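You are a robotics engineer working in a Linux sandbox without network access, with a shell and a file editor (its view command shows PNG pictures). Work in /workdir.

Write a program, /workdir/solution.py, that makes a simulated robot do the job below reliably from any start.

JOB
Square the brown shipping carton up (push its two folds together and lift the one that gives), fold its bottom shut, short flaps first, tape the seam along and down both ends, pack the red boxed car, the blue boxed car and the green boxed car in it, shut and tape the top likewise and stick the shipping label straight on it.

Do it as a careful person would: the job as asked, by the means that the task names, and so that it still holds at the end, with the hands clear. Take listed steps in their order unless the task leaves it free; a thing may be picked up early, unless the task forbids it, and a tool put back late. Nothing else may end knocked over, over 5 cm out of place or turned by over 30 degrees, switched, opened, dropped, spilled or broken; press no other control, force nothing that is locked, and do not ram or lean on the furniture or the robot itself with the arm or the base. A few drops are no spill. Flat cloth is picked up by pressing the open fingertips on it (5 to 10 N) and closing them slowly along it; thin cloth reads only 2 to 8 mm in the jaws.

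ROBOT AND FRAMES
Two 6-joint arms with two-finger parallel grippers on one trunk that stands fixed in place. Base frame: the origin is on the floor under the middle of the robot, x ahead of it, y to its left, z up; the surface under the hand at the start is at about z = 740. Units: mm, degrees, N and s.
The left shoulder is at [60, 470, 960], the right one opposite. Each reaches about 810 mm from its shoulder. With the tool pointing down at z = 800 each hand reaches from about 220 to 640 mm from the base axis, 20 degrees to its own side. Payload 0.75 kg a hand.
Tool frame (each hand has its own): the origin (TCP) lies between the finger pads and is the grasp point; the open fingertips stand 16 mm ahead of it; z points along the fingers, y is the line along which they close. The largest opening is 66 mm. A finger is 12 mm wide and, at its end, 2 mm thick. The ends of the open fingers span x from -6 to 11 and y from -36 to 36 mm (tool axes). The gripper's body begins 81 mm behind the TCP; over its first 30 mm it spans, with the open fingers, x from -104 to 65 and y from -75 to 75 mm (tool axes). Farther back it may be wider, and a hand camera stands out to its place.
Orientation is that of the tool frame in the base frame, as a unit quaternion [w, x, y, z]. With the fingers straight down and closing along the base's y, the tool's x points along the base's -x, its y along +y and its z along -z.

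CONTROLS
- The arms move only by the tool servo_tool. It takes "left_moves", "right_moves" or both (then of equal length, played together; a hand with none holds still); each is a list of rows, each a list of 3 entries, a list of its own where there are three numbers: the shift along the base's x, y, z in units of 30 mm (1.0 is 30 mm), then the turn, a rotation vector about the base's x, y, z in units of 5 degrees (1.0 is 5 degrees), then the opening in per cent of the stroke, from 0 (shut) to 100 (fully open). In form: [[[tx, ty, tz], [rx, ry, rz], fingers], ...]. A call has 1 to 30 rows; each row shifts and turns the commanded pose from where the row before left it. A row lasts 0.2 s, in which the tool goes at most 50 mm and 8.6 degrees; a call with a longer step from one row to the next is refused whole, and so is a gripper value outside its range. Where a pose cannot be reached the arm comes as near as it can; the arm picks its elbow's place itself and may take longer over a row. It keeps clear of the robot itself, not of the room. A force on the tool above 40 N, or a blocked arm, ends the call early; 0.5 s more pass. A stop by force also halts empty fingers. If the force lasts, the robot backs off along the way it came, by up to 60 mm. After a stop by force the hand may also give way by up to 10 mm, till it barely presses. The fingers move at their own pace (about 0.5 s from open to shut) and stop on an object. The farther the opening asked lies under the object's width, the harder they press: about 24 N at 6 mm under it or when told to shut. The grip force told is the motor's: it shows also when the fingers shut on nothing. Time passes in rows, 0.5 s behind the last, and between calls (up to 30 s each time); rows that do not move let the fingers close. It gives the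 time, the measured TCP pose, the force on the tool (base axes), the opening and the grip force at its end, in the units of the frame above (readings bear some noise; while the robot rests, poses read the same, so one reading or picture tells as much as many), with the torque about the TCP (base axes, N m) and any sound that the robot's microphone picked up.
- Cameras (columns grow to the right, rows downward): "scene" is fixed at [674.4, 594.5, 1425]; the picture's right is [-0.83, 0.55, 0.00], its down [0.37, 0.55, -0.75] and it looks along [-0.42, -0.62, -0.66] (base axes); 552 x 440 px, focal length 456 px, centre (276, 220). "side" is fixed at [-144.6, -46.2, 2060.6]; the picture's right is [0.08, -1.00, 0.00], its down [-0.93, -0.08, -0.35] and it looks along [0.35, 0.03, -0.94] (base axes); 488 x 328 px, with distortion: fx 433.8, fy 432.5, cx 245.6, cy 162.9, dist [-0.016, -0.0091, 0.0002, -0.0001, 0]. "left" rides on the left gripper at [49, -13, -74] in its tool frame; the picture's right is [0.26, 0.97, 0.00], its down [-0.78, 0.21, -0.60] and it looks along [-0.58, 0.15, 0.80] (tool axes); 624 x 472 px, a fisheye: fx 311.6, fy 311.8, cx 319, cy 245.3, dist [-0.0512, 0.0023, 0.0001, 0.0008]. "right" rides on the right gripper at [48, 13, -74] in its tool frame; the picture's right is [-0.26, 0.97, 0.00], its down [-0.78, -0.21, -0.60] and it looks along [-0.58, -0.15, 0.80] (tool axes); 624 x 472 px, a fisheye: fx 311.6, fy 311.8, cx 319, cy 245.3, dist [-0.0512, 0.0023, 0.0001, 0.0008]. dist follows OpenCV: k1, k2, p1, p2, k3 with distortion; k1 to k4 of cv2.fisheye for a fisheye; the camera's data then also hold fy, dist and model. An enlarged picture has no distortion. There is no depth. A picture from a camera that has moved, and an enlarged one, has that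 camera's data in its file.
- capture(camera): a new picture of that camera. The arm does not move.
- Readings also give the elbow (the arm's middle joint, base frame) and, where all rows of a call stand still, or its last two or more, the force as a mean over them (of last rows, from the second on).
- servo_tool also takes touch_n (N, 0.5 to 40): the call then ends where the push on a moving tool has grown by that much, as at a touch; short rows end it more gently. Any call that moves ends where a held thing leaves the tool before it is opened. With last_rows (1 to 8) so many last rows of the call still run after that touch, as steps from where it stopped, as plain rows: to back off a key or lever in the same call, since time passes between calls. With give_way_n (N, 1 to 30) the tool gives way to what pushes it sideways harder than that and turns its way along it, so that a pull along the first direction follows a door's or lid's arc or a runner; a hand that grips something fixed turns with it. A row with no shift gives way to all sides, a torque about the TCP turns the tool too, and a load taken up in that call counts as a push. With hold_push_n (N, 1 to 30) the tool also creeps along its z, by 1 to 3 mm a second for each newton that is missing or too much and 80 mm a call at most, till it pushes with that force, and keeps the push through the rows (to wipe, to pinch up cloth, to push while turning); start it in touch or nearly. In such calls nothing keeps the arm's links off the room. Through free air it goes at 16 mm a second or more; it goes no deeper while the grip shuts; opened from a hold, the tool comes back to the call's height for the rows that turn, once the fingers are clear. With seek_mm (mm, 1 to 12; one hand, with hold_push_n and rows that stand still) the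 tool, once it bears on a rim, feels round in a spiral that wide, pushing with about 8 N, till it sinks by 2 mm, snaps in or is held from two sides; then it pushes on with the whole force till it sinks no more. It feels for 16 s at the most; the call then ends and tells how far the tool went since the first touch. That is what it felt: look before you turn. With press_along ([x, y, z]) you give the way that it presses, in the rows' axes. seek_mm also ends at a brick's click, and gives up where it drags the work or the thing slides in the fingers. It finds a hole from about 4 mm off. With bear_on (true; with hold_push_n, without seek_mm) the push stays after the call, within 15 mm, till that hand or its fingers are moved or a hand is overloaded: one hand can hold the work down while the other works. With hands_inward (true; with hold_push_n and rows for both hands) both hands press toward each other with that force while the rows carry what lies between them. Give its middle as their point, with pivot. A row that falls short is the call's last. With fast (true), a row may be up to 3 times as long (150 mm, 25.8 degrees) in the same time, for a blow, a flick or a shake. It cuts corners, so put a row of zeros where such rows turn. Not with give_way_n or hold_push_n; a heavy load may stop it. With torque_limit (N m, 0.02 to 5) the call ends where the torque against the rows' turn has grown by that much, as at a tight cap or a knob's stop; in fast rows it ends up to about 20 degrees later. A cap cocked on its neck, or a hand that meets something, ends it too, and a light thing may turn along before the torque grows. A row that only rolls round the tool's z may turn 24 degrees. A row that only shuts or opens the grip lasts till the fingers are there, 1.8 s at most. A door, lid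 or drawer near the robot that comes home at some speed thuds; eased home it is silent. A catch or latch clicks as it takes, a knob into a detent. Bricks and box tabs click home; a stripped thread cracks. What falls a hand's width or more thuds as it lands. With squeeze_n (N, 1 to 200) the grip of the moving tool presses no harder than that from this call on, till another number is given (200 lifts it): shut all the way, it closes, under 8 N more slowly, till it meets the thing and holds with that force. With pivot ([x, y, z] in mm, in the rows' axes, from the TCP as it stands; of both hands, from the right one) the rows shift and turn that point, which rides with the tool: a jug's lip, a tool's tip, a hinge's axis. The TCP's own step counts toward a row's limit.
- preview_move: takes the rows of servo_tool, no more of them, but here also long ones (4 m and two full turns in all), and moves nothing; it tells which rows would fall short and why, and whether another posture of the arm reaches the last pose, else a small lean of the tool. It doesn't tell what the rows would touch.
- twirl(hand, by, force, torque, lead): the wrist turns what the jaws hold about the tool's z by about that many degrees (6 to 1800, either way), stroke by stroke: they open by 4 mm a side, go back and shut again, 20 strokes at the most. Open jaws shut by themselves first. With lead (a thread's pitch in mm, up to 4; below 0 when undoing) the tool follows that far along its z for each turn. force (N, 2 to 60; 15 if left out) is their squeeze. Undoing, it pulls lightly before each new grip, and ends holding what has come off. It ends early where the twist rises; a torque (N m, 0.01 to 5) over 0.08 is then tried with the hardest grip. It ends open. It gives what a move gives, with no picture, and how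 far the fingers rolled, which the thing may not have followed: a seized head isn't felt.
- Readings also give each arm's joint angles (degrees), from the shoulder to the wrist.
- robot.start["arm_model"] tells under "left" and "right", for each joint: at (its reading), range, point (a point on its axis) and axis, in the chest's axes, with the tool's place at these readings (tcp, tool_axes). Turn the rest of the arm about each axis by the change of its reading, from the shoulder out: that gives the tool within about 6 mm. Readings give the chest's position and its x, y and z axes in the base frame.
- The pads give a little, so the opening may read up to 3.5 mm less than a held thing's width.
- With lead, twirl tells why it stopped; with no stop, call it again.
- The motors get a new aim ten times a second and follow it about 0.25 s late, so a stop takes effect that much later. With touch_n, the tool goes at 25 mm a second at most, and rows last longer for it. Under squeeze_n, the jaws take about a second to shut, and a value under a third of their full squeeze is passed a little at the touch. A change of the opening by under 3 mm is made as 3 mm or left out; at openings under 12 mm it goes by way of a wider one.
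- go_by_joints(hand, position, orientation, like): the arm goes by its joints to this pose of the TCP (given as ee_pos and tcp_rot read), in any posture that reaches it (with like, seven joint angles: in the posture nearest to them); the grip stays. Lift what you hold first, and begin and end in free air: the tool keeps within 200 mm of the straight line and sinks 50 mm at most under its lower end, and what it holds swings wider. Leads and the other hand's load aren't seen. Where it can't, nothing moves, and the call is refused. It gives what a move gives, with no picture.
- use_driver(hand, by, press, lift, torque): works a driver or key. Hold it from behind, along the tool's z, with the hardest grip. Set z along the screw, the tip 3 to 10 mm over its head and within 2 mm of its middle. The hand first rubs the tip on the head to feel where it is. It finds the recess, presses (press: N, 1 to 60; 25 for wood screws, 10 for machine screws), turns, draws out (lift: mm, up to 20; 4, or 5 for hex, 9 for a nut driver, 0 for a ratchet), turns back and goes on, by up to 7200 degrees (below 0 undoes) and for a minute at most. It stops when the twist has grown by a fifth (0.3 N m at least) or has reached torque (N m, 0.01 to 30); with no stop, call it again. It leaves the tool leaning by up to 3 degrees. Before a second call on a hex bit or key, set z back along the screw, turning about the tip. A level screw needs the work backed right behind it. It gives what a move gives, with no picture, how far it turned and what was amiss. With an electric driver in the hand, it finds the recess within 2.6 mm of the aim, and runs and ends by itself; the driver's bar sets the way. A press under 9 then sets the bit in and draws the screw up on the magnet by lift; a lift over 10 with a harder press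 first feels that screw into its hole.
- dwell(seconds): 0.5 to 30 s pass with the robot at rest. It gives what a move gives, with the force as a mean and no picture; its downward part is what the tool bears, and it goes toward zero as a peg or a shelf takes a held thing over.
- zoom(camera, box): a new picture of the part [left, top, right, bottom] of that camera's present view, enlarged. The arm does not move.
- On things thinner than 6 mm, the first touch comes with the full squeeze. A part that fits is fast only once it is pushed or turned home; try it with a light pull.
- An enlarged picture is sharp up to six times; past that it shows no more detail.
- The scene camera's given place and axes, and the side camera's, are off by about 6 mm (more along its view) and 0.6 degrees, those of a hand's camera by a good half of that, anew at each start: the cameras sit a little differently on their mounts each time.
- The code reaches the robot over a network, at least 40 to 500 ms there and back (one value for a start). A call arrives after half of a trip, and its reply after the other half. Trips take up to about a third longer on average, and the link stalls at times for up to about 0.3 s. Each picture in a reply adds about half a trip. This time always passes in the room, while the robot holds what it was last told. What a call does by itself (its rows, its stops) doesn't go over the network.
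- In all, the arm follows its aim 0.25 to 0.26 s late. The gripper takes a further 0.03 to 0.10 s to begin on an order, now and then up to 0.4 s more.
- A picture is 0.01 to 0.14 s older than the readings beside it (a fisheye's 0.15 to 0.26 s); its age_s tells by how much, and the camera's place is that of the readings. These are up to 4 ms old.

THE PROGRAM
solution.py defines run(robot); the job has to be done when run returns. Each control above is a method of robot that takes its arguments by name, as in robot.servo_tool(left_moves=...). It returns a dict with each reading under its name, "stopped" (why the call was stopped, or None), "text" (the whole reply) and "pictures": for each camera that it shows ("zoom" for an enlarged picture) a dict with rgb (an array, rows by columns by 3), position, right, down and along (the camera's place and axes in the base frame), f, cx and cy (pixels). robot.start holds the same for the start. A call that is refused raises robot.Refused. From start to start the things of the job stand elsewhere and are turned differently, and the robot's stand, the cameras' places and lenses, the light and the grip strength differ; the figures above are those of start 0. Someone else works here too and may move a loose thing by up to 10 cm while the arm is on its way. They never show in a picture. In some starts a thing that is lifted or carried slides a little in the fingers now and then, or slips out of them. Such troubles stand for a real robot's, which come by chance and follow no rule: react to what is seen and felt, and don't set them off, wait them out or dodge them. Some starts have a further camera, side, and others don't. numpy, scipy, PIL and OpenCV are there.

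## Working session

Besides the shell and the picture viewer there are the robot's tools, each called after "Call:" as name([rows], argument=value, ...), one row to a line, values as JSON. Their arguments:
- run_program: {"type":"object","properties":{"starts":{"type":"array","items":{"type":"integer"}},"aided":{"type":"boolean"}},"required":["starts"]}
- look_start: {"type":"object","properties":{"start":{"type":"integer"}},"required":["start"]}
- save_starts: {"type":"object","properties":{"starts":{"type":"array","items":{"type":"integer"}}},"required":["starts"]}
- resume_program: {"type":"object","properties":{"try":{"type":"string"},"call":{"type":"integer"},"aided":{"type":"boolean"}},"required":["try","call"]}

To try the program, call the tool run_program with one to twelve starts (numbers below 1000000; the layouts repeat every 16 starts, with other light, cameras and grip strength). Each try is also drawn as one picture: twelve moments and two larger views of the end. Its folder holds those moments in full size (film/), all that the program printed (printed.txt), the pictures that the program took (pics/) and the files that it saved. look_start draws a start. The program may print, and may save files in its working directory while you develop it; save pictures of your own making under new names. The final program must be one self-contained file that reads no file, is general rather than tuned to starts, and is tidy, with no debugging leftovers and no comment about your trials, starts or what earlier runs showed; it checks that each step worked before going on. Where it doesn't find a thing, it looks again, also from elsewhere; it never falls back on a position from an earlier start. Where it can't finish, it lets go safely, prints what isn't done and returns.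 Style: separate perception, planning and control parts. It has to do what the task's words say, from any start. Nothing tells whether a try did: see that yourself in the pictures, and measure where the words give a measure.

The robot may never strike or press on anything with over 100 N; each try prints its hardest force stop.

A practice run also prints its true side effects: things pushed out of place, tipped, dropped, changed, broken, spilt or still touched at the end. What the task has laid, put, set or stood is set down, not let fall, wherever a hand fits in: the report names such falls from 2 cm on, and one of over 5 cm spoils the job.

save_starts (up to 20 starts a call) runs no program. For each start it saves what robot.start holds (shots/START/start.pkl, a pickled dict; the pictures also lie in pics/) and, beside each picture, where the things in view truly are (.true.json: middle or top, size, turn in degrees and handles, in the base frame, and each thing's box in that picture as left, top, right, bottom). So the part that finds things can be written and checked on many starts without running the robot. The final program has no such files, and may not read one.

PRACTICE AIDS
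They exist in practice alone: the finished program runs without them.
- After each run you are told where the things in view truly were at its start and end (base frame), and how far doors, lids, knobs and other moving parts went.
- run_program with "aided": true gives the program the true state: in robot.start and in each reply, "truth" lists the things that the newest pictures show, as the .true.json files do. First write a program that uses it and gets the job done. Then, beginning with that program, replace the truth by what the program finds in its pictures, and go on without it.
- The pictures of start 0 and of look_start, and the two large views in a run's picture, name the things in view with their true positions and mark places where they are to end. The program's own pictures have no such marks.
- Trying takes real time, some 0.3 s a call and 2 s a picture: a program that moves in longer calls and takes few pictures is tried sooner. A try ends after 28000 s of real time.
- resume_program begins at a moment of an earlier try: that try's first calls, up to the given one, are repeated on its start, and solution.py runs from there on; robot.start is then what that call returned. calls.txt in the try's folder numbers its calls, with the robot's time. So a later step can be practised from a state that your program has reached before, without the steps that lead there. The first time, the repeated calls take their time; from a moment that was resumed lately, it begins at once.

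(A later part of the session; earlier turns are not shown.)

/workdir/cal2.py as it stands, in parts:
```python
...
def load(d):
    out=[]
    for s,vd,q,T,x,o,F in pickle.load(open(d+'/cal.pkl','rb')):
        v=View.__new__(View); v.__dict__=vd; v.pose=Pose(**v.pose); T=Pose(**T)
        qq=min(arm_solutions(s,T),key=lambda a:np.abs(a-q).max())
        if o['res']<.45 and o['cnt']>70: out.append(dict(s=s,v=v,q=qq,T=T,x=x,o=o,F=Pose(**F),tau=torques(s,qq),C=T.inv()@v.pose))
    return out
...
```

```bash
cd /workdir && cat /tmp/ex3.py; echo ------; cat src/dev.py; echo -----; ls runs/110_start33 runs/110_start33/pics | head -40; cat tp.py
```

```text
def gunlog(job,rim,tag):
    rig=job.rig; rig.robot.capture(camera='right'); t=rig.robot.fresh.get('red tape gun'); s=''
    if t:
        c,h=(job.gauge.at(vec(*p)) for p in (t['centre'],t['handles'][0])); d=rim.R.T@(c-h); sl=np.degrees(np.arctan2(-d[2],d[0]))+9.8
        R=turn(rim.y,sl); ro=rim.local(h)+rim.R.T@(R@rim.x*(138+93.5)+R@EZ*-37); s='slope%.1f side%.1f roller%s'%(sl,np.degrees(np.arcsin(d[1]/94.5)),iv(ro))
    log('  G',tag,s,'tip',iv(rim.local(rig.right.tip)),'open%.1f'%rig.right.opening,'felt',iv(rim.R.T@rig.right.felt()),'L',iv(rim.R.T@rig.left.lag()),rig.sounds.replace('heard: ',' ')); rig.sounds=''
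def EXP(job,runs):
    rig,watch=job.rig,job.watch
    job.take_gun()
    job.at_carton(lambda carton: one_hand("left", [over_both_flaps(carton.rim, h) for h in (65, 3)]), {"left": 54})
    rim = watch.carton.rim
    rig.perform(one_hand("left", [over_both_flaps(rim, 3)], -19 * EZ, 30))
    rig.begin(gun_steps(rim, job.held, WHOLE_STROKE), {"right": 0}, pace=0.7)
    held = watch.in_hand("right", GUN, job.held, PINCH, (3, 0, 4, 0, 6, 2), [rig.look(side) for side in SIDES])
    job.hold_gun(held or job.held); log('compl',(rim.R.T@rig.right.compliance()@rim.R).round(1).tolist())
    def to(s,twist=0,speed=25):
        h=gun_steps(rim,job.held,[s])[0].hands['right'].turned(EZ,twist,about=rim.at(s[0],0,s[1]))
        rig.move({'right':h},pushes={'right':s[4]*EZ-s[3]*rim.x,'left':-22*EZ+s[3]/3*rim.x},speed=speed,spin=22,rest=1)
        o='%d%s'%(rim.local(rig.right.tip)[0]-ON_WALL,'r'*rig.sounds.count('rip')+'S'*rig.sounds.count('snap')); rig.sounds=''; return o
    for twist,slope,f in runs:
        to((140,-10,97,0,0),0,80); to((132,-60,slope,0,0),twist,60); rig.settle('right')
        o=[to((ON_WALL,z,slope,f,2*(z>-60)),twist) for z in (-60,-60,-50,-40,-30,-20,-10)]; o+=['L',iv(rim.R.T@rig.left.lag()),'F',iv(rim.R.T@rig.right.force),'op',rig.right.opening,iv(rig.right.posture-rig.right.errors.joints(rig.right.pose,rig.right.posture)*1 if 0 else 10*(rig.right.posture-rig.right.errors.joints(rig.right.pose,rig.right.posture)))]
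        rig.robot.capture(camera='right'); t=rig.robot.fresh.get('red tape gun')
        o+=[to((135,-15,97,0,0),0,60),to((135,85,85,0,0),0,80)]
        log('  G',twist,slope,f,*o,t and (t['yaw'],t['tilt']))
RUNS=[(0,102,9),(0,102,11),(0,102,13),(0,102,15),(0,102,11),(0,102,9),(0,102,7)]
Job.tape_bottom=lambda job: EXP(job,RUNS)
------

# ---------------------------------------------------------------- dev helpers
import pickle, time, sys, os, traceback
from PIL import Image
np.set_printoptions(precision=1, suppress=True, linewidth=220)
_log=None
def log(*a):
    global _log
    if _log is None: _log=open('log.txt','w')
    print(*a,file=_log,flush=True)
def short(n): return n.replace('brown shipping ','').replace('carton ','')
def iv(v): return '('+','.join(str(int(round(x))) for x in v)+')'
class Spy:
    def __init__(s,robot): s._r=robot; s.start=robot.start; s.Refused=robot.Refused; s.n=0; s.truth={}; s.fresh={}; s.clock=0; s.take(robot.start)
    def take(s,r):
        if 'truth' in r and r.get('pictures'): s.fresh={short(t['name']):t for t in r['truth']}; s.truth.update(s.fresh)
        s.clock=r.get('clock',s.clock)
    def __getattr__(s,k):
        f=getattr(s._r,k)
        def g(**kw):
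            r=f(**kw); s.n+=1; s.take(r)
            snd=[l for l in r['text'].split('\n') if l and not l.startswith(('stops so far','left_','right_','clock','chest','left joints allow','right joints allow','stopped'))] if k!='capture' else []
            if r.get('stopped') or snd: log('    !',s.n,k,r.get('stopped') or '',str(snd)[:200])
            return r
        return g
def _enc(v):
    if isinstance(v,Pose): return ('POSE',v.p,v.R)
    if isinstance(v,Box): return ('BOX',v.frame.p,v.frame.R,v.half*2)
    if isinstance(v,ArmErrors): return ('ERR',v.side,v.values)
    if isinstance(v,Grip): return ('GRIP',*map(_enc,v))
    if isinstance(v,Carton): return ('CARTON',_enc(v.rim),v.depth,v.flaps,v.skew)
    if isinstance(v,dict): return {k:_enc(x) for k,x in v.items()}
    if isinstance(v,list): return [_enc(x) for x in v]
    return v
def _dec(v):
    if isinstance(v,tuple) and v and isinstance(v[0],str):
        if v[0]=='POSE': return Pose(*v[1:])
        if v[0]=='BOX': return Box(Pose(*v[1:3]),v[3])
        if v[0]=='ERR': return ArmErrors(*v[1:])
        if v[0]=='GRIP': return Grip(*map(_dec,v[1:]))
        if v[0]=='CARTON': return Carton(_dec(v[1]),*v[2:])
    if isinstance(v,dict): return {k:_dec(x) for k,x in v.items()}
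    if isinstance(v,list): return [_dec(x) for x in v]
    return v
def dump_view(v,name,**extra):
    d=_enc({k:x for k,x in v.__dict__.items() if k in('pose','f','c','fisheye','dist','size','camera','joints','mount','table_tint')}); d['png']=cv2.imencode('.png',v.rgb)[1]; d['hid']=np.packbits(v.hidden); d['extra']=_enc(extra)
    pickle.dump(d,open(name+'.view','wb'))
def read_view(path):
    d=pickle.load(open(path,'rb')); v=View.__new__(View); v.rgb=cv2.imdecode(d.pop('png'),1); h=d.pop('hid'); v.hidden=np.unpackbits(h)[:v.rgb.shape[0]*v.rgb.shape[1]].reshape(v.rgb.shape[:2])>0
    v.tint=v.table_tint=None; v.ballots={}; v.__dict__.update(_dec(d)); v.name=os.path.basename(path)[:-5]; return v
def tpose(t): return Pose(t['centre'],rot_z(t['yaw']))
def tgun(t):
    c,h=vec(*t['centre']),vec(*t['handles'][0]); R=rot_z(t['yaw']); return Pose((c+h)/2-R@vec(-47,8.5,29),R)
def tight(rig,side,pose,without=()):
    room=rig.room(side,without); out=[]
    for q in rig.arms[side].errors.solutions(pose):
        g=room.gaps(q); n=room.names+['arm']; out.append(f"{iv(q)} m{joint_margin(q):.0f} "+' '.join(f'{n[k]}:{g[k]:.0f}' for k in np.argsort(g)[:3]))
    log('tight',side,' | '.join(out))
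def wrapf(owner,name,after=None,before=None):
    f=owner[name] if isinstance(owner,dict) else getattr(owner,name)
    def g(*a,**k):
        c=before and before(*a,**k); r=f(*a,**k); after and after(r,*a,**k); return r
    owner.__setitem__(name,g) if isinstance(owner,dict) else setattr(owner,name,g)
SHOT=[0]; CAMS=['scene']; HALF=230
def shoot(rig,p,half=None):
    for cam in CAMS:
        pic=rig.robot.capture(camera=cam)['pictures'][cam]; v=View(pic); im=v.rgb
        if cam not in SIDES:
            c=v.pixels(vec(*p)); h=(half or HALF)*v.f[0]/np.linalg.norm(vec(*p)-v.pose.p)
            b=[int(max(0,c[0]-h)),int(max(0,c[1]-h)),int(min(v.size[0],c[0]+h)),int(min(v.size[1],c[1]+h))]; im=cv2.resize(im[b[1]:b[3],b[0]:b[2]],None,fx=2,fy=2,interpolation=cv2.INTER_CUBIC)
        Image.fromarray(im).save(f'f{SHOT[0]:02d}{cam}.png')
    SHOT[0]+=1
def angle(rig):
    rig.robot.capture(camera='scene'); T=rig.robot.fresh
    return '[t%.0f a%.0f f%s]'%(rig.robot.clock,next((T[k]['now'] if k!='back wall' else 180-T[k]['now'] for k in('left wall','right wall','back wall') if k in T),-1),T.get('back bottom flap',{}).get('now'))
def probe(rig):
    rig.robot.capture(camera='scene'); T=rig.robot.fresh; c=lambda k:J.gauge.at(vec(*T[k]['centre']))
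    ax=[];off=[]; mid=(rig.left.tip+rig.right.tip)/2; hy=rig.left.pose.y
    for w in ('front','back','left','right'):
        P={k:c(n) for k,n in ((-1,w+' bottom flap'),(0,w+' wall'),(1,w+' top flap')) if n in T}; ks=sorted(P); d=90 if w in('front','back') else 86.2
        if len(ks)>1: a=unit(P[ks[-1]]-P[ks[0]]); ax.append(a); off.append([(r.tip-P[ks[0]])@a+ks[0]*d for r in (rig.left,rig.right)])
    if not ax: return '[?]'
    a=unit(np.mean(ax,0)); lw=next((T[k]['now'] if k!='back wall' else 180-T[k]['now'] for k in('left wall','right wall','back wall') if k in T),-1)
    return '[t%.0f a%.0f y%.0f,%.0f tip%.0f tw%.0f]'%(rig.robot.clock,lw,*np.mean(off,0),np.degrees(np.arcsin(-a[2])),np.degrees(np.arccos(min(1,abs(a@hy)))))
J=None; DRY=False
def instrument():
    G=globals()
    def init(s,*a):
        Exception.__init__(s,*a); st=traceback.extract_stack()[:-1]; log('  TROUBLE',J.rig.robot.n,*a,'@',' '.join(f'{f.name}:{f.lineno}' for f in st[-6:] if f.name not in('g','dev_run')))
    Trouble.__init__=init
    def looked(v,rig,cam):
        v.name=f'v{rig.robot.n:04d}{cam}'; w=J.watch
        dump_view(v,v.name,truth=rig.robot.fresh,carton=w.carton,places=w.places,arms={s:a.pose for s,a in rig.arms.items()},held=J.held)
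    DRY or wrapf(Rig,'look',looked)
    perform=Rig.perform
    def perf(rig,steps,lag=30.):
        out=[]
        try:
            for s in steps:
                try: perform(rig,[s],lag)
                finally:
                    out.append('/'.join(iv(rig.arms[k].lag()) for k in s.hands))
                    if G.get('PROBE') and G['PROBE'](sys._getframe(1).f_code.co_name,len(steps)): out[-1]+=probe(rig)
                    if G.get('FILM') and G['FILM'](sys._getframe(1).f_code.co_name,len(steps)): shoot(rig,np.mean([rig.arms[k].tip for k in s.hands],axis=0))
        finally: DRY or log('   do',sys._getframe(1).f_code.co_name,sys._getframe(1).f_lineno,f'#{rig.robot.n}',' '.join(out))
    Rig.perform=perf
    wrapf(Rig,'grip',lambda r,rig,side,o: log('   grip',side,o,r))
    def chosen(r,options,rate,*a,**k):
        if any(f.name=='choose' for f in traceback.extract_stack()) or G.get('INNER'): return
        who=sys._getframe(2).f_code.co_name
        if who in('best_pinch','best_drag','best_grip','best_home','best_standing') and r[1]>8: return
        log('  chose',who,desc(r[0]),'%.0f'%r[1])
        if r[1]<5:
            G['INNER']=1
            for o in ([r[0]] if r[0] is not None else [o for o,c in sorted(options,key=lambda p:p[1])[:2]]):
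                v=[]
                for x in rate(o):
                    v.append('%.0f'%x)
                    if x<-99: break
                log('  rated',who,desc(o),' '.join(v))
            G['INNER']=0
    wrapf(G,'choose',chosen)
    def explain(rig,steps,grips,without=('carton',),pace=1):
        for side,grip in grips.items():
            hand=rig.arms[side].hand(grip); P=track(steps,side); q,sc=rig.best_posture(side,P,without,hand)
            if q is not None and sc<5:
                room=rig.room(side,without,hand,True); P=[a.toward(b,x) for a,b in zip(P,P[1:]+P[-1:]) for x in (0,.25,.5,.75)]; w=[]
                for i,q in enumerate(room.follow(P,q) or []): g=room.gaps(q)[:-1]; w.append(min((g.min(),room.names[g.argmin()]),(2*joint_margin(q),'joint'),(q[2]-20,'elbow'),(2*abs(q[4])-10,'wrist'))+(i/4,iv(q)))
                log('  tight',[f.name for f in traceback.extract_stack() if f.name in dir(Job) and f.name not in('at_carton','achieve','attempt')][-1],side,'%.0f'%sc,'%.0f %s step%.1f %s'%min(w) if w else '')
    wrapf(Rig,'begin',before=explain)
    if DRY: return
    def mid(r,w):
        if sys._getframe(2).f_code.co_name=='square_up': J.rig.dwell(0.5); log('  CK call',J.rig.robot.n); pickle.dump((J.rig.robot.n,state(J)),open(f'stage2_{J.rig.robot.n}.pkl','wb'))
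    wrapf(Watch,'see_carton',mid)
    nm=lambda views:','.join(getattr(v,'name','?')[1:6] for v in views[:5])
    def shadow(stuff,frame):
        T=J.rig.robot.fresh; k={'red':'red boxed car','blue':'blue boxed car','green':'green boxed car','tape':'red tape gun','dark':'shipping label','paper':'shipping label'}.get(stuff)
        if k not in T or 'centre' not in T[k]: return ''
        t=J.gauge@(tgun(T[k]) if stuff=='tape' else tpose(T[k])); return f"err{iv(frame.p-t.p)} {wrap(yaw_of(frame.x)-yaw_of(t.x),180):.0f} tilt{T[k].get('tilt')}"
    def fitted(r,views,shape,frame,*a):
        who=sys._getframe(2).f_code.co_name
        if who!='fit_carton': log('  fit',who,shape[0].stuff,nm(views),desc(r.frame),'d',np.round(r.values,1),'a%.2f'%r.agreement,shadow(shape[0].stuff,r.frame))
    wrapf(G,'fit_on_table',fitted); wrapf(G,'fit_held',fitted)
    def cfit(r,views,e):
        T=J.rig.robot.truth; s=' '.join(''.join(w[0] for w in k.split())+'=%g'%t['now'] for k,t in sorted(T.items()) if 'now' in t and abs(t['now'])>0.9 and k not in ('back wall','right wall'))
        if 'inside' in T: t=J.gauge@Pose(T['inside']['top'],rot_z(T['inside']['yaw'])); s+=f" err{iv((r[0].rim.p-t.p)[:2])} {wrap(yaw_of(r[0].rim.x)-yaw_of(t.x),180):.0f}"
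        log('  carton',nm(views),desc(r[0].rim),'d',iv(r[0].rim.p-e.rim.p),iv(r[0].flaps),'skew%.0f a%.2f'%(r[0].skew,r[1]),'|',s)
    wrapf(G,'fit_carton',cfit); wrapf(G,'fit_tube',cfit)
    wrapf(G,'calibrate_arms',lambda r,shots,*a: len(shots)>7 and log('  calib',len(shots),iv(r[2]),desc(r[0])))
    wrapf(G,'spot',lambda r,views,shape,*a: log('  spot',shape[0].stuff,desc(r)))
def desc(o):
    if isinstance(o,Pose): return f'{iv(o.p)}{yaw_of(o.x):.0f}'
    if isinstance(o,Grip): return 'G'+iv(o.at.p)+iv(o.at.z*10)
    if isinstance(o,(tuple,list)): return '['+' '.join(map(desc,o))+']'
    return str(o)
def state(job):
    w=job.watch; r=job.rig
    return _enc(dict(arms={k:a.__dict__ for k,a in r.arms.items()},things=r.things,tints=r.table_tints,truth=r.robot.truth,watch={k:v for k,v in w.__dict__.items() if k not in('rig','views')},job={k:v for k,v in job.__dict__.items() if k not in('rig','watch')}))
def dev_run(robot,first=0,last=99,ck=None,after=None):
    global J
    robot=Spy(robot); instrument()
    if ck:
        import glob; C=[pickle.load(open(f,'rb')) for c in ck.split(',') for f in glob.glob(f'/workdir/runs/{c}*/stage{first}.pkl')+glob.glob(f'/workdir/runs/{c}*/stage{first}_*.pkl')]
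        n,d=min(C,key=lambda c:sum(np.abs(c[1]['arms'][s]['reading'][1]-robot.start[s+'_ee_pos']).sum() for s in SIDES)); d=_dec(d); robot.start=dict(robot.start,pictures={}); robot.n=n
    job=J=Job(robot); job.gauge=Pose()
    if ck:
        for s,a in d['arms'].items(): job.rig.arms[s].__dict__.update(a)
        job.rig.things=d['things']; job.rig.table_tints=d['tints']; robot.truth={**d['truth'],**robot.truth}; job.watch.__dict__.update(d['watch']); job.__dict__.update(d['job']); job.rig.note(robot.start)
        if job.watch.carton is None: job.watch.know(lying_tube(job.watch.flat,FLAT_ANGLE))
        if first>2: job.watch.square=True
    for k,(name,stage) in list(enumerate(job.stages()))[first:last+1]:
        log('STAGE',k,name,'call',robot.n,'clock',robot.clock,'cpu %.0f'%time.process_time())
        try: stage()
        except (Trouble,robot.Refused) as e: log('GAVE UP',repr(e)); return job
        if k==0 and 'carton' in robot.truth and not DRY:
            c=robot.truth['carton']; fl=lowest_wall(job.watch.carton); job.gauge=fl@Pose(c['centre'][:2]+[740],rot_z(c['yaw'])).inv(); log('  gauge',iv(fl.p-c['centre']),'%.1f'%yaw_of(job.gauge.x))
        job.rig.dwell(0.5); pickle.dump((robot.n,state(job)),open(f'stage{k+1}.pkl','wb'))
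    log('END call',robot.n,'clock',robot.clock,'cpu %.0f'%time.process_time()); after and after(job)
    return job
-----
runs/110_start33:
calls.txt
film
film.png
log.txt
pics
printed.txt
solution.py
stage6.pkl
v0250right.view
v0260left.view
v0265left.view
v0266right.view

runs/110_start33/pics:
292_right.json
292_right.png
302_left.json
302_left.png
308_left.json
308_left.png
309_right.json
309_right.png
322_right.json
322_right.png
336_right.json
336_right.png
351_right.json
351_right.png
366_right.json
366_right.png
381_right.json
381_right.png
397_right.json
397_right.png
413_right.json
413_right.png
"""tp.py prefix : one line per taping stroke"""
import sys,glob,re
for f in sorted(sum([glob.glob(f'runs/{p}*/log.txt') for p in sys.argv[1:]],[])):
    L=open(f).read().split('\n'); out=None; snd={}
    for l in L:
        m=re.match(r"    ! (\d+) servo_tool (.*)",l)
        if m: snd[int(m[1])]='r'*m[2].count('rip')+'S'*m[2].count('snap')+'!'*('stopped' in m[2])
        if 'fit in_hand tape' in l:
            out=[f[9:-8][-2:]+' '+re.search(r'd \[(.*?)\]',l)[1].split()[2]+' '+''.join(re.findall(r'tilt\d+',l))]; k=0
        elif out and l.startswith('   do roll'):
            n=int(re.search(r'#(\d+)',l)[1]); g=re.findall(r'\((-?\d+),(-?\d+),(-?\d+)\)',l); k+=1
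            if k>1: out.append(' '.join('%d/%d/%s%s'%(round(.91*int(x)-.42*int(y)),round(.42*int(x)+.91*int(y)),z,snd.get(n-len(g)+1+i,'')) for i,(x,y,z) in enumerate(g)))
        elif out and (l.startswith('  carton') or 'TROUBLE' in l): print(' | '.join(out),'T' if 'TROUBLE' in l else ''); out=None
```

```bash
cd /workdir && cat src/m_look.py; ls; ls notes* 2>/dev/null
```

```text
# ---------------------------------------------------------------- looking: what stands where

Thing = namedtuple("Thing", "shape height yaws side distance boxes")
CARS = {f"{colour} car": colour for colour in ("red", "blue", "green")}
THINGS = {"gun": Thing(GUN, TABLE, range(0, 360, 8), "right", 280, gun_boxes),
          "feeder": Thing(FEEDER, LABEL_HEIGHT, range(-160, -19, 8), "right", 200, feeder_boxes),
          **{name: Thing(car_shape(colour), TABLE + CAR[2] / 2, range(0, 180, 10), "left", 200, car_boxes)
             for name, colour in CARS.items()}}
SURE, FLOOR_PER_CAR = 0.42, 0.28


def within(a, b, mm, degrees):
    return bool(np.all(np.less(a.gap(b), (mm, degrees))))


class Watch:
    """Keeps track of the things on the table by looking at them, and tells the rig what is in its way."""

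    def __init__(self, rig):
        self.rig = rig
        self.places = {}
        self.carton = self.former = None
        self.square = False
        start = [rig.view(camera, picture) for camera, picture in rig.robot.start["pictures"].items()]
        self.fixed = [view.camera for view in start if view.camera not in SIDES]
        self.views = start

    def note(self, name, frame, boxes=None):
        self.places[name] = frame
        self.rig.things.update({f"{name} {part}": box for part, box in (boxes or THINGS[name].boxes)(frame).items()})

    def forget(self, name):
        self.rig.things = {key: box for key, box in self.rig.things.items() if not key.startswith(name)}

    def look_from(self, side, target, distance, elevation=60.0, unlike=(), toward=None):
        """A picture of a target by a hand's camera, from another bearing than the pictures in unlike; [] if none."""
        rig, bearings = self.rig, [yaw_of(view.pose.p - target) for view in unlike]
        posture = view_posture(rig.room(side), rig.arms[side].posture, target, distance, elevation, bearings, toward)
        if posture is None:
            return []
        rig.go(side, posture)
        return [rig.look(side)]

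    def overview(self):
        """Pictures of the whole table, by the fixed cameras and by each empty hand from high up."""
        views = []
        for side, arm in self.rig.arms.items():
            if not len(arm.burden):
                for across in (60, 330):
                    views += self.look_from(side, vec(450, -across * SIDE[side], TABLE), 380, 70)
                self.rig.park(side)
        return views + [self.rig.look(camera) for camera in self.fixed]

    def survey(self):
        """Find the flat carton, calibrate both arms on it, and spot all other things."""
        rig = self.rig
        for side in SIDES:
            rig.swing(side, rest_joints(side))
        for attempt in range(3):
            self.views = (self.overview() if attempt else self.views) + [rig.look(camera) for camera in self.fixed]
            if self.calibrate(spot(self.views, FLAT_CARTON, TABLE, range(-135, -44, 5))):
                break
        else:
            raise Trouble("the flat carton is not found")
        self.views += self.overview()
        self.note("leaflet", find_leaflet(self.views[-6:]).frame, leaflet_boxes)
        for name in THINGS:
            self.note(name, self.spot(name, self.views))

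    def spot(self, name, views, near=None):
        """Roughly where a thing is; the gun's handle is as red as a car."""
        thing, gun = THINGS[name], self.places.get("gun")
        taken = [gun.at(x, 0, 0) for x in (-130, -60, 34)] if name == "red car" else []
        return spot(views, thing.shape, thing.height, thing.yaws, near, taken)

    def calibrate(self, flat):
        """Sight the flat carton from many postures; true if enough of the sightings agree."""
        rig, shots = self.rig, []
        errors = {side: ArmErrors(side) for side in SIDES}
        for side, arm in rig.arms.items():
            known = len(shots)
            for posture in survey_postures(side, flat, 9):
                rig.travel(side, posture)
                view = rig.look(side)
                self.views.append(view)
                sighting = sight_flat_carton(view, flat, 45 if len(shots) < known + 3 else 25)
                if sighting:
                    shots.append((side, view.joints, view.mount, sighting))
                    if len(shots) <= known + 3:
                        flat, errors, _ = calibrate_arms(shots, flat, errors)
                        arm.recalibrate(errors[side])
            rig.travel(side, rest_joints(side))
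        if not shots:
            return False
        flat, errors, misfits = calibrate_arms(shots, flat, errors)
        agreeing = [shot[0] for shot, misfit in zip(shots, misfits) if misfit < 6]
        if min(map(agreeing.count, SIDES)) < 6:
            errors = {side: ArmErrors(side) for side in SIDES}
        for side, arm in rig.arms.items():
            arm.recalibrate(errors[side])
        for view in self.views:
            if view.camera in SIDES:
                view.pose = errors[view.camera].camera(view)
        self.know(lying_tube(flat, FLAT_ANGLE))
        return min(map(agreeing.count, SIDES)) >= 6

    def find(self, name):
        """Look at a thing from close by; where it isn't seen, search for it, from elsewhere too."""
        thing, views = THINGS[name], []
        for attempt in range(6):
            place = self.places[name]
            if attempt == 3:
                views, place = [], self.spot(name, self.overview())
            views += self.look_from(thing.side, place.p, thing.distance * (1 + 0.25 * len(views)), 62, views)
            fit = fit_on_table(views, thing.shape, place)
            if fit.agreement < SURE + 0.1 and views:
                rough = self.spot(name, views, place.p)
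                fit = max(fit, fit_on_table(views, thing.shape, rough), key=lambda each: each.agreement)
            if fit.agreement > SURE:
                self.note(name, fit.frame)
                if within(fit.frame, place, 40, 180):
                    return fit.frame
        raise Trouble(f"the {name} is not found")

    def stayed(self, name):
        """Whether a thing lies about where it did, as the hand that is about to take it sees it."""
        thing, place = THINGS[name], self.places[name]
        fit = fit_on_table([self.rig.look(thing.side)], thing.shape, place, (6, 6, 4))
        if fit.agreement < SURE - 0.1 or not within(fit.frame, place, 8, 6):
            return False
        self.note(name, place.toward(fit.frame, 0.6))
        return True

    def in_hand(self, side, shape, held, pivot, spread, views):
        """A thing's frame in the tool's, as pictures show it; None if they don't."""
        tool = self.rig.arms[side].pose
        fit = fit_held(views, shape, tool @ held, pivot, spread)
        return tool.inv() @ fit.frame if fit.agreement > SURE - 0.1 else None

    def know(self, carton):
        self.former, self.carton = None, carton
        self.rig.things["carton"] = carton_box(carton)

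    def expect(self, carton):
        """Note what the carton should be like after a step, and what it is like if the step fails."""
        former = self.carton
        self.know(carton)
        if not within(former.rim, carton.rim, 20, 10) or abs(former.skew - carton.skew) > 15:
            self.former = former

    def see_carton(self):
        """Look at the carton from two sides, and from more where that leaves doubt."""
        sides, views = [side for side, arm in self.rig.arms.items() if not len(arm.burden)], []
        for _ in range(3):
            for side in (sides * 2)[:2]:
                views += self.look_from(side, self.carton.rim.at(0, 0, -40), 340, 52, views)
            for guess in filter(None, (self.carton, self.former)):
                carton, agreement = (fit_carton if self.square else fit_tube)(views, best_shift(views, guess))
                if carton.skew > 81:
                    carton = sighted_flat(views, carton)
                if carton and agreement > SURE + 0.1:
                    self.know(carton)
                    self.views = views
                    return
        raise Trouble("the carton is not found as expected")

    def carton_moved(self):
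        """Look at the carton anew; true if it no longer stands where it did."""
        before = self.carton
        self.see_carton()
        return not within(self.carton.rim, before.rim, 8, 3)

    def carton_stayed(self, views):
        """Whether the carton stands where it did, by pictures from the hands that are about to touch it."""
        rim, *build = self.carton
        burdens = np.concatenate([placed(arm.pose, arm.burden) for arm in self.rig.arms.values()])
        fit = fit_on_table([view.without(burdens) for view in views], carton_shape(*build), rim)
        return fit.agreement > SURE - 0.1 and within(fit.frame, rim, 14, 6)

    def taped(self):
        """Whether tape shows along the seam and down the end at which it was torn off."""
        for points, outward in tape_patches(self.carton.rim):
            middle = points.mean(0)
            if not facing_views(self.views, middle, outward):
                self.views += self.look_from("left", middle, 250, 45, toward=yaw_of(outward))
            if mean_vote(facing_views(self.views, middle, outward), "tape", points) < -0.1:
                return False
        return True

    def in_carton(self, name):
        """Whether a car's colour shows in the carton or, as glare may pale it, enough of the floor is covered."""
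        rim = self.carton.rim
        views = self.look_from("left", rim.at(0, 0, -50), 300, 85)
        floor = rim.at(lattice(range(-95, 96, 5), range(-68, 69, 4), [FLOOR + CAR[2] - rim.p[2]]))
        cars = (1 - mean_vote(views, "card", floor)) / 2 / FLOOR_PER_CAR
        return bool(views) and (mean_vote(views, CARS[name], floor) > -0.9 or cars > list(CARS).index(name) + 0.5)

    def label_lies(self, seat):
        """Whether the label is seen on its seat, and straight."""
        views = []
        for _ in range(2):
            views += self.look_from("left", seat.p, 250, 70, views)
            fit = fit_on_table(views, LABEL, seat)
            if fit.agreement > SURE - 0.1 and within(fit.frame, seat, 25, 8):
                return True
        return False
H.pkl
__pycache__
cal1.py
cal2.py
cal3.py
col.py
dr.sh
dry.py
ed.py
ev.sh
exp
fr.py
fr2.py
fr3.py
lay.py
layouts.pkl
m.png
m2.png
mk.sh
mont.py
old
pics
runs
shots
show.sh
sl.sh
sm.sh
solution.py
src
st.sh
start0
t1.py
t10.py
t11.py
t12.py
t13.py
t2.py
t3.py
t4.py
t5.py
t6.py
t7.py
t8.py
t9.py
tl.py
tp.py
tv.py
v1.py
v2.py
x.sh
```

```bash
cd /workdir && ls runs/110_start33/film runs/109_start33/film | head -40; grep -v "^    !" runs/110_start33/log.txt | cut -c1-250 | tail -22; cat mont.py; python3 tp.py 107 | cut -c1-330
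```

```text
runs/109_start33/film:
00_570s.png
01_600s.png
02_600s.png
03_633s.png
04_668s.png
05_705s.png
06_705s.png
07_743s.png
08_783s.png
09_826s.png
10_826s.png
11_828s.png

runs/110_start33/film:
00_570s.png
01_603s.png
02_603s.png
03_637s.png
04_670s.png
05_670s.png
06_706s.png
07_706s.png
08_745s.png
09_785s.png
10_785s.png
11_801s.png
STAGE 5 taping the bottom call 247 clock 572.6 cpu 1
  fit stayed tape 0250r (383,-358,740)-70 d [ 0.7 -0.7 -0.2] a0.83 err(0,-2,0) 0 tilt0
   do reach_for 2153 #251 (0,1,0)
   do reach_for 2155 #253 (-1,2,-1)
   grip right 0 22.0
   do lift 2166 #256 (0,1,3)
  fit carton_stayed card 0260l (350,-35,920)-26 d [ 3.7 -0.4 -0.8] a0.79 
   do EXP 2933 #261 (3,1,-1)
  fit in_hand tape 0265l,0266r (532,-94,1035)-178 d [ 5.   0.8 -3.6  0. ] a0.65 err(43,21,-19) 3 tilt87
compl [[5.8, -2.0, -0.3], [-2.0, 2.3, 0.9], [-0.3, 0.9, 1.7]]
  G 0 102 9 -21 -20 -21 -21 -21r -21 -21r L (1,3,-1) F (-5,-15,-11) op 23.1 (-14,-2,1,-16,-7,9) 20 17S (152.0, 91)
  G 0 102 11 -22 -22 -23 -23r -23 -23r -23 L (1,3,-1) F (-5,-14,-11) op 23.7 (-16,-7,12,-21,-15,15) 21 21S (156.0, 91)
  G 0 102 13 -33 -33 -34 -35 -35r -35r -35 L (1,2,-1) F (-4,-15,-11) op 25.3 (-23,-4,7,-28,-15,17) 24 19S (-168.0, 88)
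  G 0 102 15 -45 -45 -47 -47 -47 -48 -48 L (1,3,-1) F (-4,-15,-11) op 26.7 (-32,-7,7,-36,-16,13) 21 18 (-123.0, 84)
  G 0 102 11 -27 -27 -30 -31 -31 -31 -31 L (1,2,-1) F (-5,-15,-11) op 23.9 (-22,-2,5,-25,-9,14) 21 17 (-156.0, 86)
  G 0 102 9 -22 -22 -23 -24 -24 -24 -24 L (1,3,-1) F (-6,-14,-11) op 23.1 (-17,-3,11,-19,-13,11) 21 19 (-176.0, 88)
  G 0 102 7 -18 -18 -19 -19 -19 -19 -19 L (1,2,-1) F (-7,-14,-10) op 22.5 (-14,0,8,-14,-9,5) 21 18 (171.0, 89)
END call 368 clock 801.1 cpu 5
import sys
from PIL import Image, ImageDraw
def mont(files, out, cols=2, w=None, label=True):
    ims=[Image.open(f).convert('RGB') for f in files]
    if w: ims=[i.resize((w,int(i.height*w/i.width)),Image.LANCZOS) for i in ims]
    W=max(i.width for i in ims);H=max(i.height for i in ims)
    rows=(len(ims)+cols-1)//cols
    M=Image.new('RGB',(W*cols,H*rows))
    for k,i in enumerate(ims):
        if label: ImageDraw.Draw(i).text((2,2),files[k].split('/')[-1][:-4],fill=(255,255,0))
        M.paste(i,((k%cols)*W,(k//cols)*H))
    M.save(out)
if __name__=='__main__':
    mont(sys.argv[4:],sys.argv[1],int(sys.argv[2]),int(sys.argv[3]) or None)
32 -3.7 tilt86 | -1/0/3 | 8/-2/1r 9/-3/0r 9/-3/0r | 9/-5/-1 | 2/-4/-2 8/-4/-2 14/-6/0 12/-4/2 9/-3/1r 3/-1/0r 2/-2/0 | -2/1/1rrr | -2/1/2rrr 12/5/10r 12/5/14 12/5/13 9/3/11 | -12/1/6r -12/-1/3 | 4/-1/5 2/1/6 3/-1/5 1/0/3S 
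32 -3.5 tilt87 | -1/-2/-2 | 8/-3/2r 8/-4/1r 8/-4/0r | 7/-6/-2 | 3/-5/-4 9/-6/-2 13/-6/0 12/-5/1 8/-5/2r 3/-1/1r 3/-1/1r | -1/0/1rrr | -1/4/2rr 14/5/14r 12/5/12 10/4/10 10/-1/4 | -13/1/6r -13/-1/2 | 3/0/5 2/0/5 2/0/5 0/-1/5S 
32 -0.1 tilt91 | -3/-1/-2 | 11/-2/0r 10/-3/0r 11/-4/0r | 10/-5/-2 | 0/-3/-1 8/-6/-2 12/-7/-1 12/-4/2 8/-5/1r 1/-2/0r 1/-2/0 | 4/-1/2rrrr | -2/4/4rrr 13/4/10r 10/4/11 10/3/10 9/1/7 | -9/1/6r -10/-1/2 | 3/-3/4 1/0/5 2/-4/2 0/0/3S 
32 0. tilt90 | -3/-1/-2 | 11/-3/0r 11/-6/-2 11/-4/-1r | 9/-5/-2 | 1/-3/-2 10/-4/-2 11/-6/-2 12/-4/1 8/-4/0r 2/-1/0r 2/-1/0 | 4/1/2rrrr | 1/5/4rrr 13/6/12r 9/4/11 9/3/9 8/2/6 | -10/2/6r -9/-1/1r | 2/0/3 1/0/4 0/-1/4 1/-2/4S 
33 -4.9 tilt85 | 0/-1/1 | 15/-4/1 16/-7/-2 17/-5/0 | 9/-6/-2 T
33 -0. tilt90 | -2/0/3 | 15/-4/1r 16/-7/-4 17/-6/-1 | 10/-5/-1 | 1/-2/0 6/-4/-1 13/-5/0 13/-5/1 10/-3/0rS 4/-3/0rr 4/-1/-1 | 6/2/3rrr | 4/4/6rr 14/5/11r 13/4/11 12/3/11 7/2/10 | -12/2/7 -13/0/2 | 1/0/6 1/0/5 0/0/5 1/-3/7S 
33 -0.1 tilt90 | -3/1/4 | 16/-5/1r 16/-7/-4 16/-7/-3 | 9/-5/-2 | 1/-4/0 7/-3/-2 10/-5/0 11/-5/2 10/-4/-1rS 0/-1/-1r 1/0/-1 | 8/2/7rrr | 6/5/10rrrr 13/4/12r 12/5/13 10/4/11 8/2/10 | -12/2/7r -13/0/3 | 1/2/6 0/1/6 1/-2/5 0/1/1S 
33 -4.7 tilt85 | 0/-2/-1 | 13/-4/1r 14/-8/-2 14/-4/1 | 8/-4/0 | 0/-2/0 6/-5/-1 12/-4/0 14/-4/3 11/-5/0rS 2/-2/0rr 3/-2/0 | 4/3/5rrrr | 3/6/7rrr 13/7/14r 11/4/12 10/3/9 9/3/8 | -9/6/7 -12/2/5 | 1/2/5 1/2/5 0/1/4 0/1/4S 
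33 0.5 tilt91 | -3/-1/-3 | 14/-2/1r 16/-8/-3 15/-7/-2 | 8/-4/-1 | 1/-4/-2 8/-5/-1 11/-5/-1 10/-3/1 9/-3/1rS 4/-1/1r 2/0/1 | 6/3/7rrrr | 5/6/10rr 14/6/16r 12/5/12 11/3/11 9/3/8 | -12/4/8 -13/1/4 | 1/2/7 2/0/6 2/0/4 1/0/6S 
33 -0.5 tilt91 | -4/1/-2 | 15/-2/3 16/-6/0 16/-7/2 | 10/-4/0 T
34 -3.3 tilt87 | 0/-1/-1 | 8/-2/-1r 10/-3/-2r 11/-2/-1r | 9/-3/-3 | 5/-2/-6 13/-4/-4r 14/-4/-3 14/-4/0 11/0/1r 4/-1/0r 4/-1/0 | 5/2/1rrrr | 3/4/3rrr 14/5/9r 13/6/11 11/3/8 10/3/8 | -8/2/6r -9/-1/0 | 5/1/4 2/0/4 3/0/4 3/0/1S 
34 -4.1 tilt86 | 1/0/-3 | 7/0/0r 8/-2/-1r 8/-2/-1r | 8/-4/-4 | 5/-3/-6 11/-4/-3 12/-4/-3 10/-2/-1 6/1/2r 1/0/2r 2/1/2 | 0/4/1rrrr | 1/5/3rrrr 13/6/8 11/7/10 11/5/10 10/3/5 | -12/2/5 -13/1/1 | 1/2/3 3/0/4 2/0/1 1/3/3S 
34 -0.5 tilt91 | -4/1/-2 | 9/1/1r 8/-2/1rS 10/-2/0r | 9/-3/-3 | 0/-2/-2 8/-3/-3 11/-4/-2 11/-2/0 8/-2/-3r 0/1/-3r 0/1/-3 | -1/4/0rrr | 0/4/2rr 13/6/9r 11/7/11 11/5/8 8/5/7 | -9/3/4r -9/0/0 | 4/-1/2 4/1/2 2/2/2 2/2/2S 
35 -3.4 tilt86 | -1/0/-1 | 12/0/2 14/-4/-3 14/-4/0 | 8/-3/-1 T
35 0. tilt89 | -2/-2/-5 | 14/-4/1r 14/-6/-2 14/-4/-2 | 7/-8/-6 | 0/-4/-2 6/-5/-2 11/-7/-1 10/-4/1 7/-5/-1rS -1/-2/-2r -1/-2/-2 | -2/1/3rrr | 1/2/5rrr 5/1/5r 11/3/13 9/3/11 6/2/8 | -13/0/5 -13/-3/1 | 0/1/7 1/0/8 0/-2/6 0/-1/6 
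35 0.6 tilt89 | -1/0/2 | 14/-4/0 16/-5/0 16/-5/-1 | 8/-6/-3 T
36 -16.9 tilt75 | -2/-1/-4 | 7/-4/-1r 8/-8/-4 8/-5/0 | 8/-6/-2 | 2/-4/-2 11/-6/-3 13/-6/-2 13/-4/0 7/-6/2rS 0/-1/2r 0/-1/2 | -3/1/0rrrr | -4/2/2rr 13/5/15r 12/3/12 11/3/13 8/2/8 | -8/2/6r -9/-1/5 | 3/-1/7r 3/-1/8 1/-2/5 1/0/6S 
36 -16.1 tilt75 | -1/0/-3 | 5/-1/3r 7/-6/-2r 7/-2/0r | 8/-5/-5 | 3/-3/-5 12/-4/-2 12/-4/-1 11/-5/1 6/-4/4r 1/-2/4r 1/0/4 | 0/0/1rrrr | -3/6/2rrrr 11/7/13 11/6/14 9/4/10 12/1/5 | -13/4/6 -13/1/4 | 5/1/6 3/1/8 2/1/4 1/3/5S 
36 11.9 tilt102 | -1/-4/0 | 7/0/4rrS 7/-6/1rS 7/-4/2r | 8/-5/-1 | 2/-4/-1 9/-6/-2 13/-7/-1 13/-4/2 9/-3/1r 2/-1/1r 2/-1/1 | 3/1/0rrrr | 0/4/3rrr 12/5/11 12/5/14 10/5/11 10/3/8 | -10/3/7 -10/1/1r | 3/1/6 4/-1/6 3/-2/2 3/-1/4S 
37 -10.6 tilt79 | -1/0/-3 | 4/-2/-1r 5/-2/-2r 7/-2/0r | 9/-6/-7 | 5/-6/-7 9/-5/-3 11/-6/-1 13/-4/1 9/-3/1r 5/0/1rr 5/0/1 | 0/1/-1rrr | -4/4/0rrr 15/6/15r 12/5/15 9/4/10 9/4/9 | -11/3/6r -12/1/3 | 2/3/7 3/1/5 3/0/4 1/0/3S 
37 -13.4 tilt77 | 1/0/-2 | 4/-1/2r 4/-5/-2r 5/-4/-2r | 6/-3/-3 | 3/-4/-5 10/-4/-3 12/-4/-2 11/-3/0 8/-3/1r 2/0/1r 3/1/1 | -2/1/-1rrrr | -5/4/1rrr 13/6/14r 10/6/12 10/6/12 6/5/7 | -10/4/8r -10/2/4r | 1/4/6 0/1/6 1/2/5 0/2/5S 
```

View /workdir/runs/110_start33/film.png

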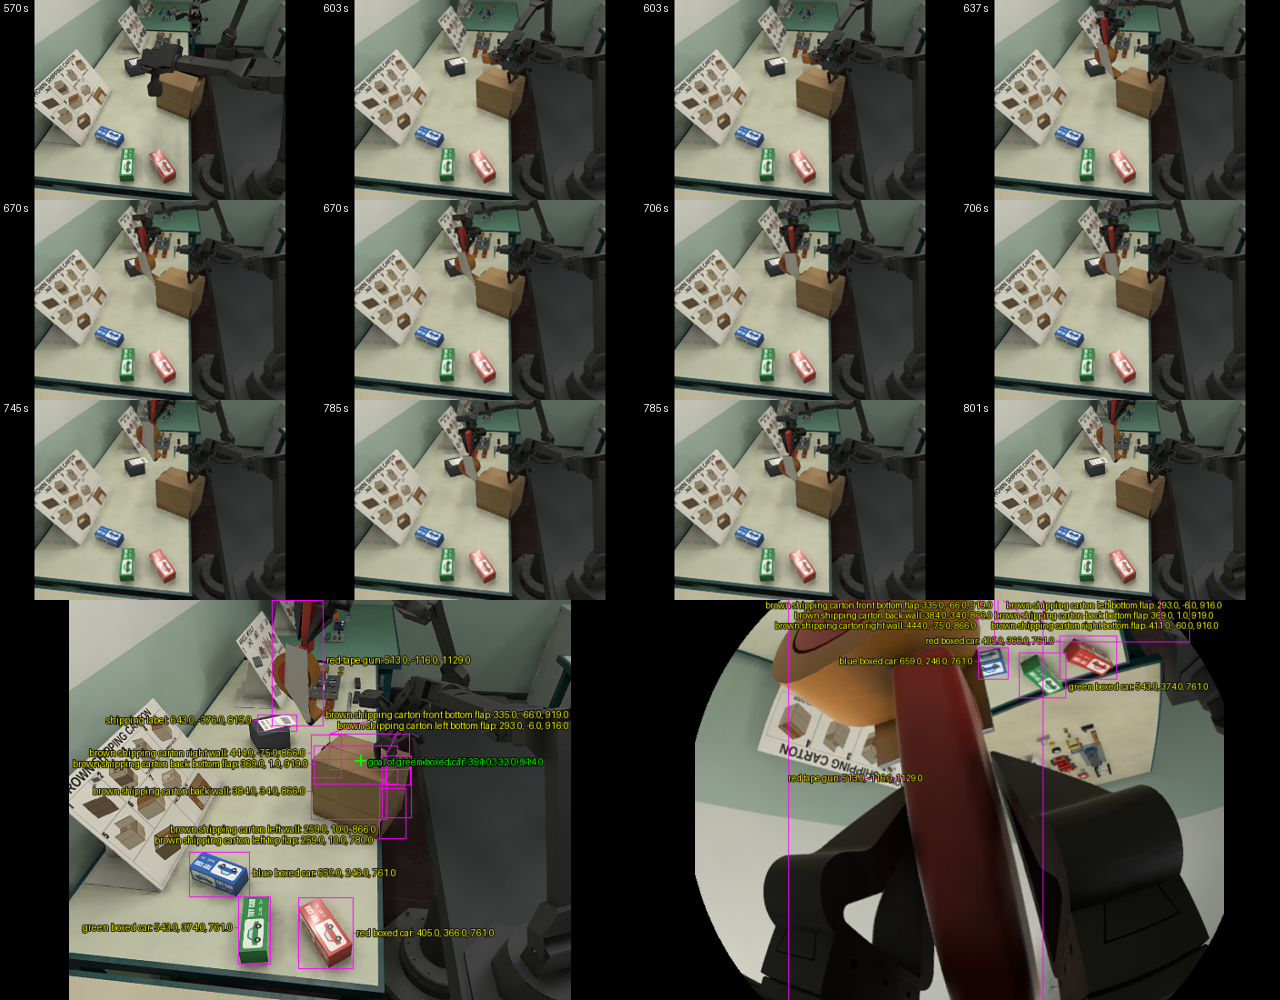

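```bash
cd /workdir && python3 - <<'E'
import pickle,cv2,glob
from PIL import Image
fs=['runs/110_start33/v0250right.view','runs/110_start33/v0265left.view','runs/110_start33/v0266right.view']
out=[]
for k,f in enumerate(fs):
    d=pickle.load(open(f,'rb')); im=cv2.imdecode(d['png'],1); Image.fromarray(im).save(f'/tmp/g{k}.png'); out.append(f'/tmp/g{k}.png')
print(out)
E
python3 mont.py m.png 2 620 /tmp/g0.png /tmp/g1.png /tmp/g2.png runs/110_start33/film/05_670s.png; grep -n "GUN" src/d_shape.py | head; grep -n -A22 "^def gun_shape\|^GUN" src/d_shape.py | head -50; cat src/a_geom.py | sed -n 1,247p | grep -n "def \|^[A-Z_, ]* = " | head -70
```

```text
['/tmp/g0.png', '/tmp/g1.png', '/tmp/g2.png']
157:GUN = [Part("tape", np.concatenate([prism(disc(34, 25, 53.5, 53), 48, 12),
157:GUN = [Part("tape", np.concatenate([prism(disc(34, 25, 53.5, 53), 48, 12),
158-                                    [ring([(82, 46, 5), (127, -42, 5), (127, -42, 53), (82, 46, 53)])]])),
159-       Part("red", disc(34, 25, 53.5, 36.5)), Part("red", prism(sheet((-155, -10), (-27, 10), 44), 30))]
160-# The label's y points from its free end into the feeder.
161-LABEL = [Part("paper", sheet((-38, -57), (38, 57), 0))]
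162-FEEDER = [Part("dark", prism(sheet((-59, -26), (59, 83), -1), 74))] + LABEL
163-# The leaflet's frame lies in the middle of its board's foot, y away from the robot.
164-LEAFLET_TOP = vec(0, 124, 265)
165-LEAFLET = [Part("paper", ring([(-210, 0, 0), (210, 0, 0), LEAFLET_TOP + 210 * EX, LEAFLET_TOP - 210 * EX])[None])]
166-
167-
168-def car_shape(colour, size=CAR):
169-    faces = prism(sheet(-size / 2, size / 2, size[2] / 2), size[2])
170-    return [Part(colour, faces[1:]), Part(colour, faces[:1], 2.0)]
171-
172-
173-def find_leaflet(views):
174-    frames = [Pose((x, y, TABLE), rot_z(yaw)) for x in range(520, 880, 45) for y in range(-240, 241, 60)
175-              for yaw in (-115, -90, -65)]
176-    return fit_on_table(views, LEAFLET, max(frames, key=lambda frame: support(views, LEAFLET, frame)), (30, 30, 12))
177-
178-
179-# ---------------------------------------------------------------- perception: the standing carton
15:EX, EY, EZ = np.eye(3)
18:def vec(*values):
22:def lattice(*axes):
26:def unit(v):
31:def turn(axis, degrees):
35:def from_rotvec(degrees):
39:def to_rotvec(R):
43:def from_quat(q):
47:def to_quat(R):
52:def wrap(degrees, period=360.0):
56:def heading(degrees):
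61:def yaw_of(v):
65:def axes_zy(z, y):
72:def axes_zx(z, x):
80:    def __init__(self, p=(0, 0, 0), R=None):
84:    def __matmul__(self, other):
87:    def inv(self):
90:    def at(self, *local):
95:    def local(self, points):
98:    def shifted(self, *by):
101:    def advanced(self, mm):
104:    def turned(self, axis, degrees, about=None):
106:        R = turn(axis, degrees)
109:    def toward(self, other, share):
113:    def gap(self, other):
125:SIDES = ("left", "right")
126:SIDE = {"left": -1.0, "right": 1.0}
127:UPPER_ARM, UPPER_BEND, FOREARM, HAND = 305.9, 11.31, 300.0, 199.7
128:WRIST_BENT = 9.0
129:JOINT_LOW = vec(-175, -104, 2, -175, -105, -175)
130:JOINT_HIGH = vec(175, 70, 178, 175, 126, 175)
133:def shoulder(side):
137:def rot_y(degrees):
142:def rot_z(degrees):
147:def arm_chain(side, q):
154:    R = fore @ rot_z(s * q[3]) @ rot_y(q[4]) @ rot_z(s * q[5])
158:def arm_solutions(side, pose):
170:    M = (rot_z(q0) @ rot_y(q1 + q2)).T @ pose.R
178:def joint_axes(side, q):
188:def levers(side, q, point):
194:def own_weight(side, q):
204:def joint_margin(q):
208:def nearest_joints(side, pose, joints):
215:def nudge(values):
223:    SPREAD = vec(1.5, .5, .5, 2, 3, 2.5, 3, 3, 3, .35, .35, .35, 3, 3, 2, .25, .25)
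225:    def __init__(self, side, values=None):
233:    def tool(self, joints):
237:    def camera(self, view):
241:    def solutions(self, pose):
245:    def joints(self, pose, near):
```

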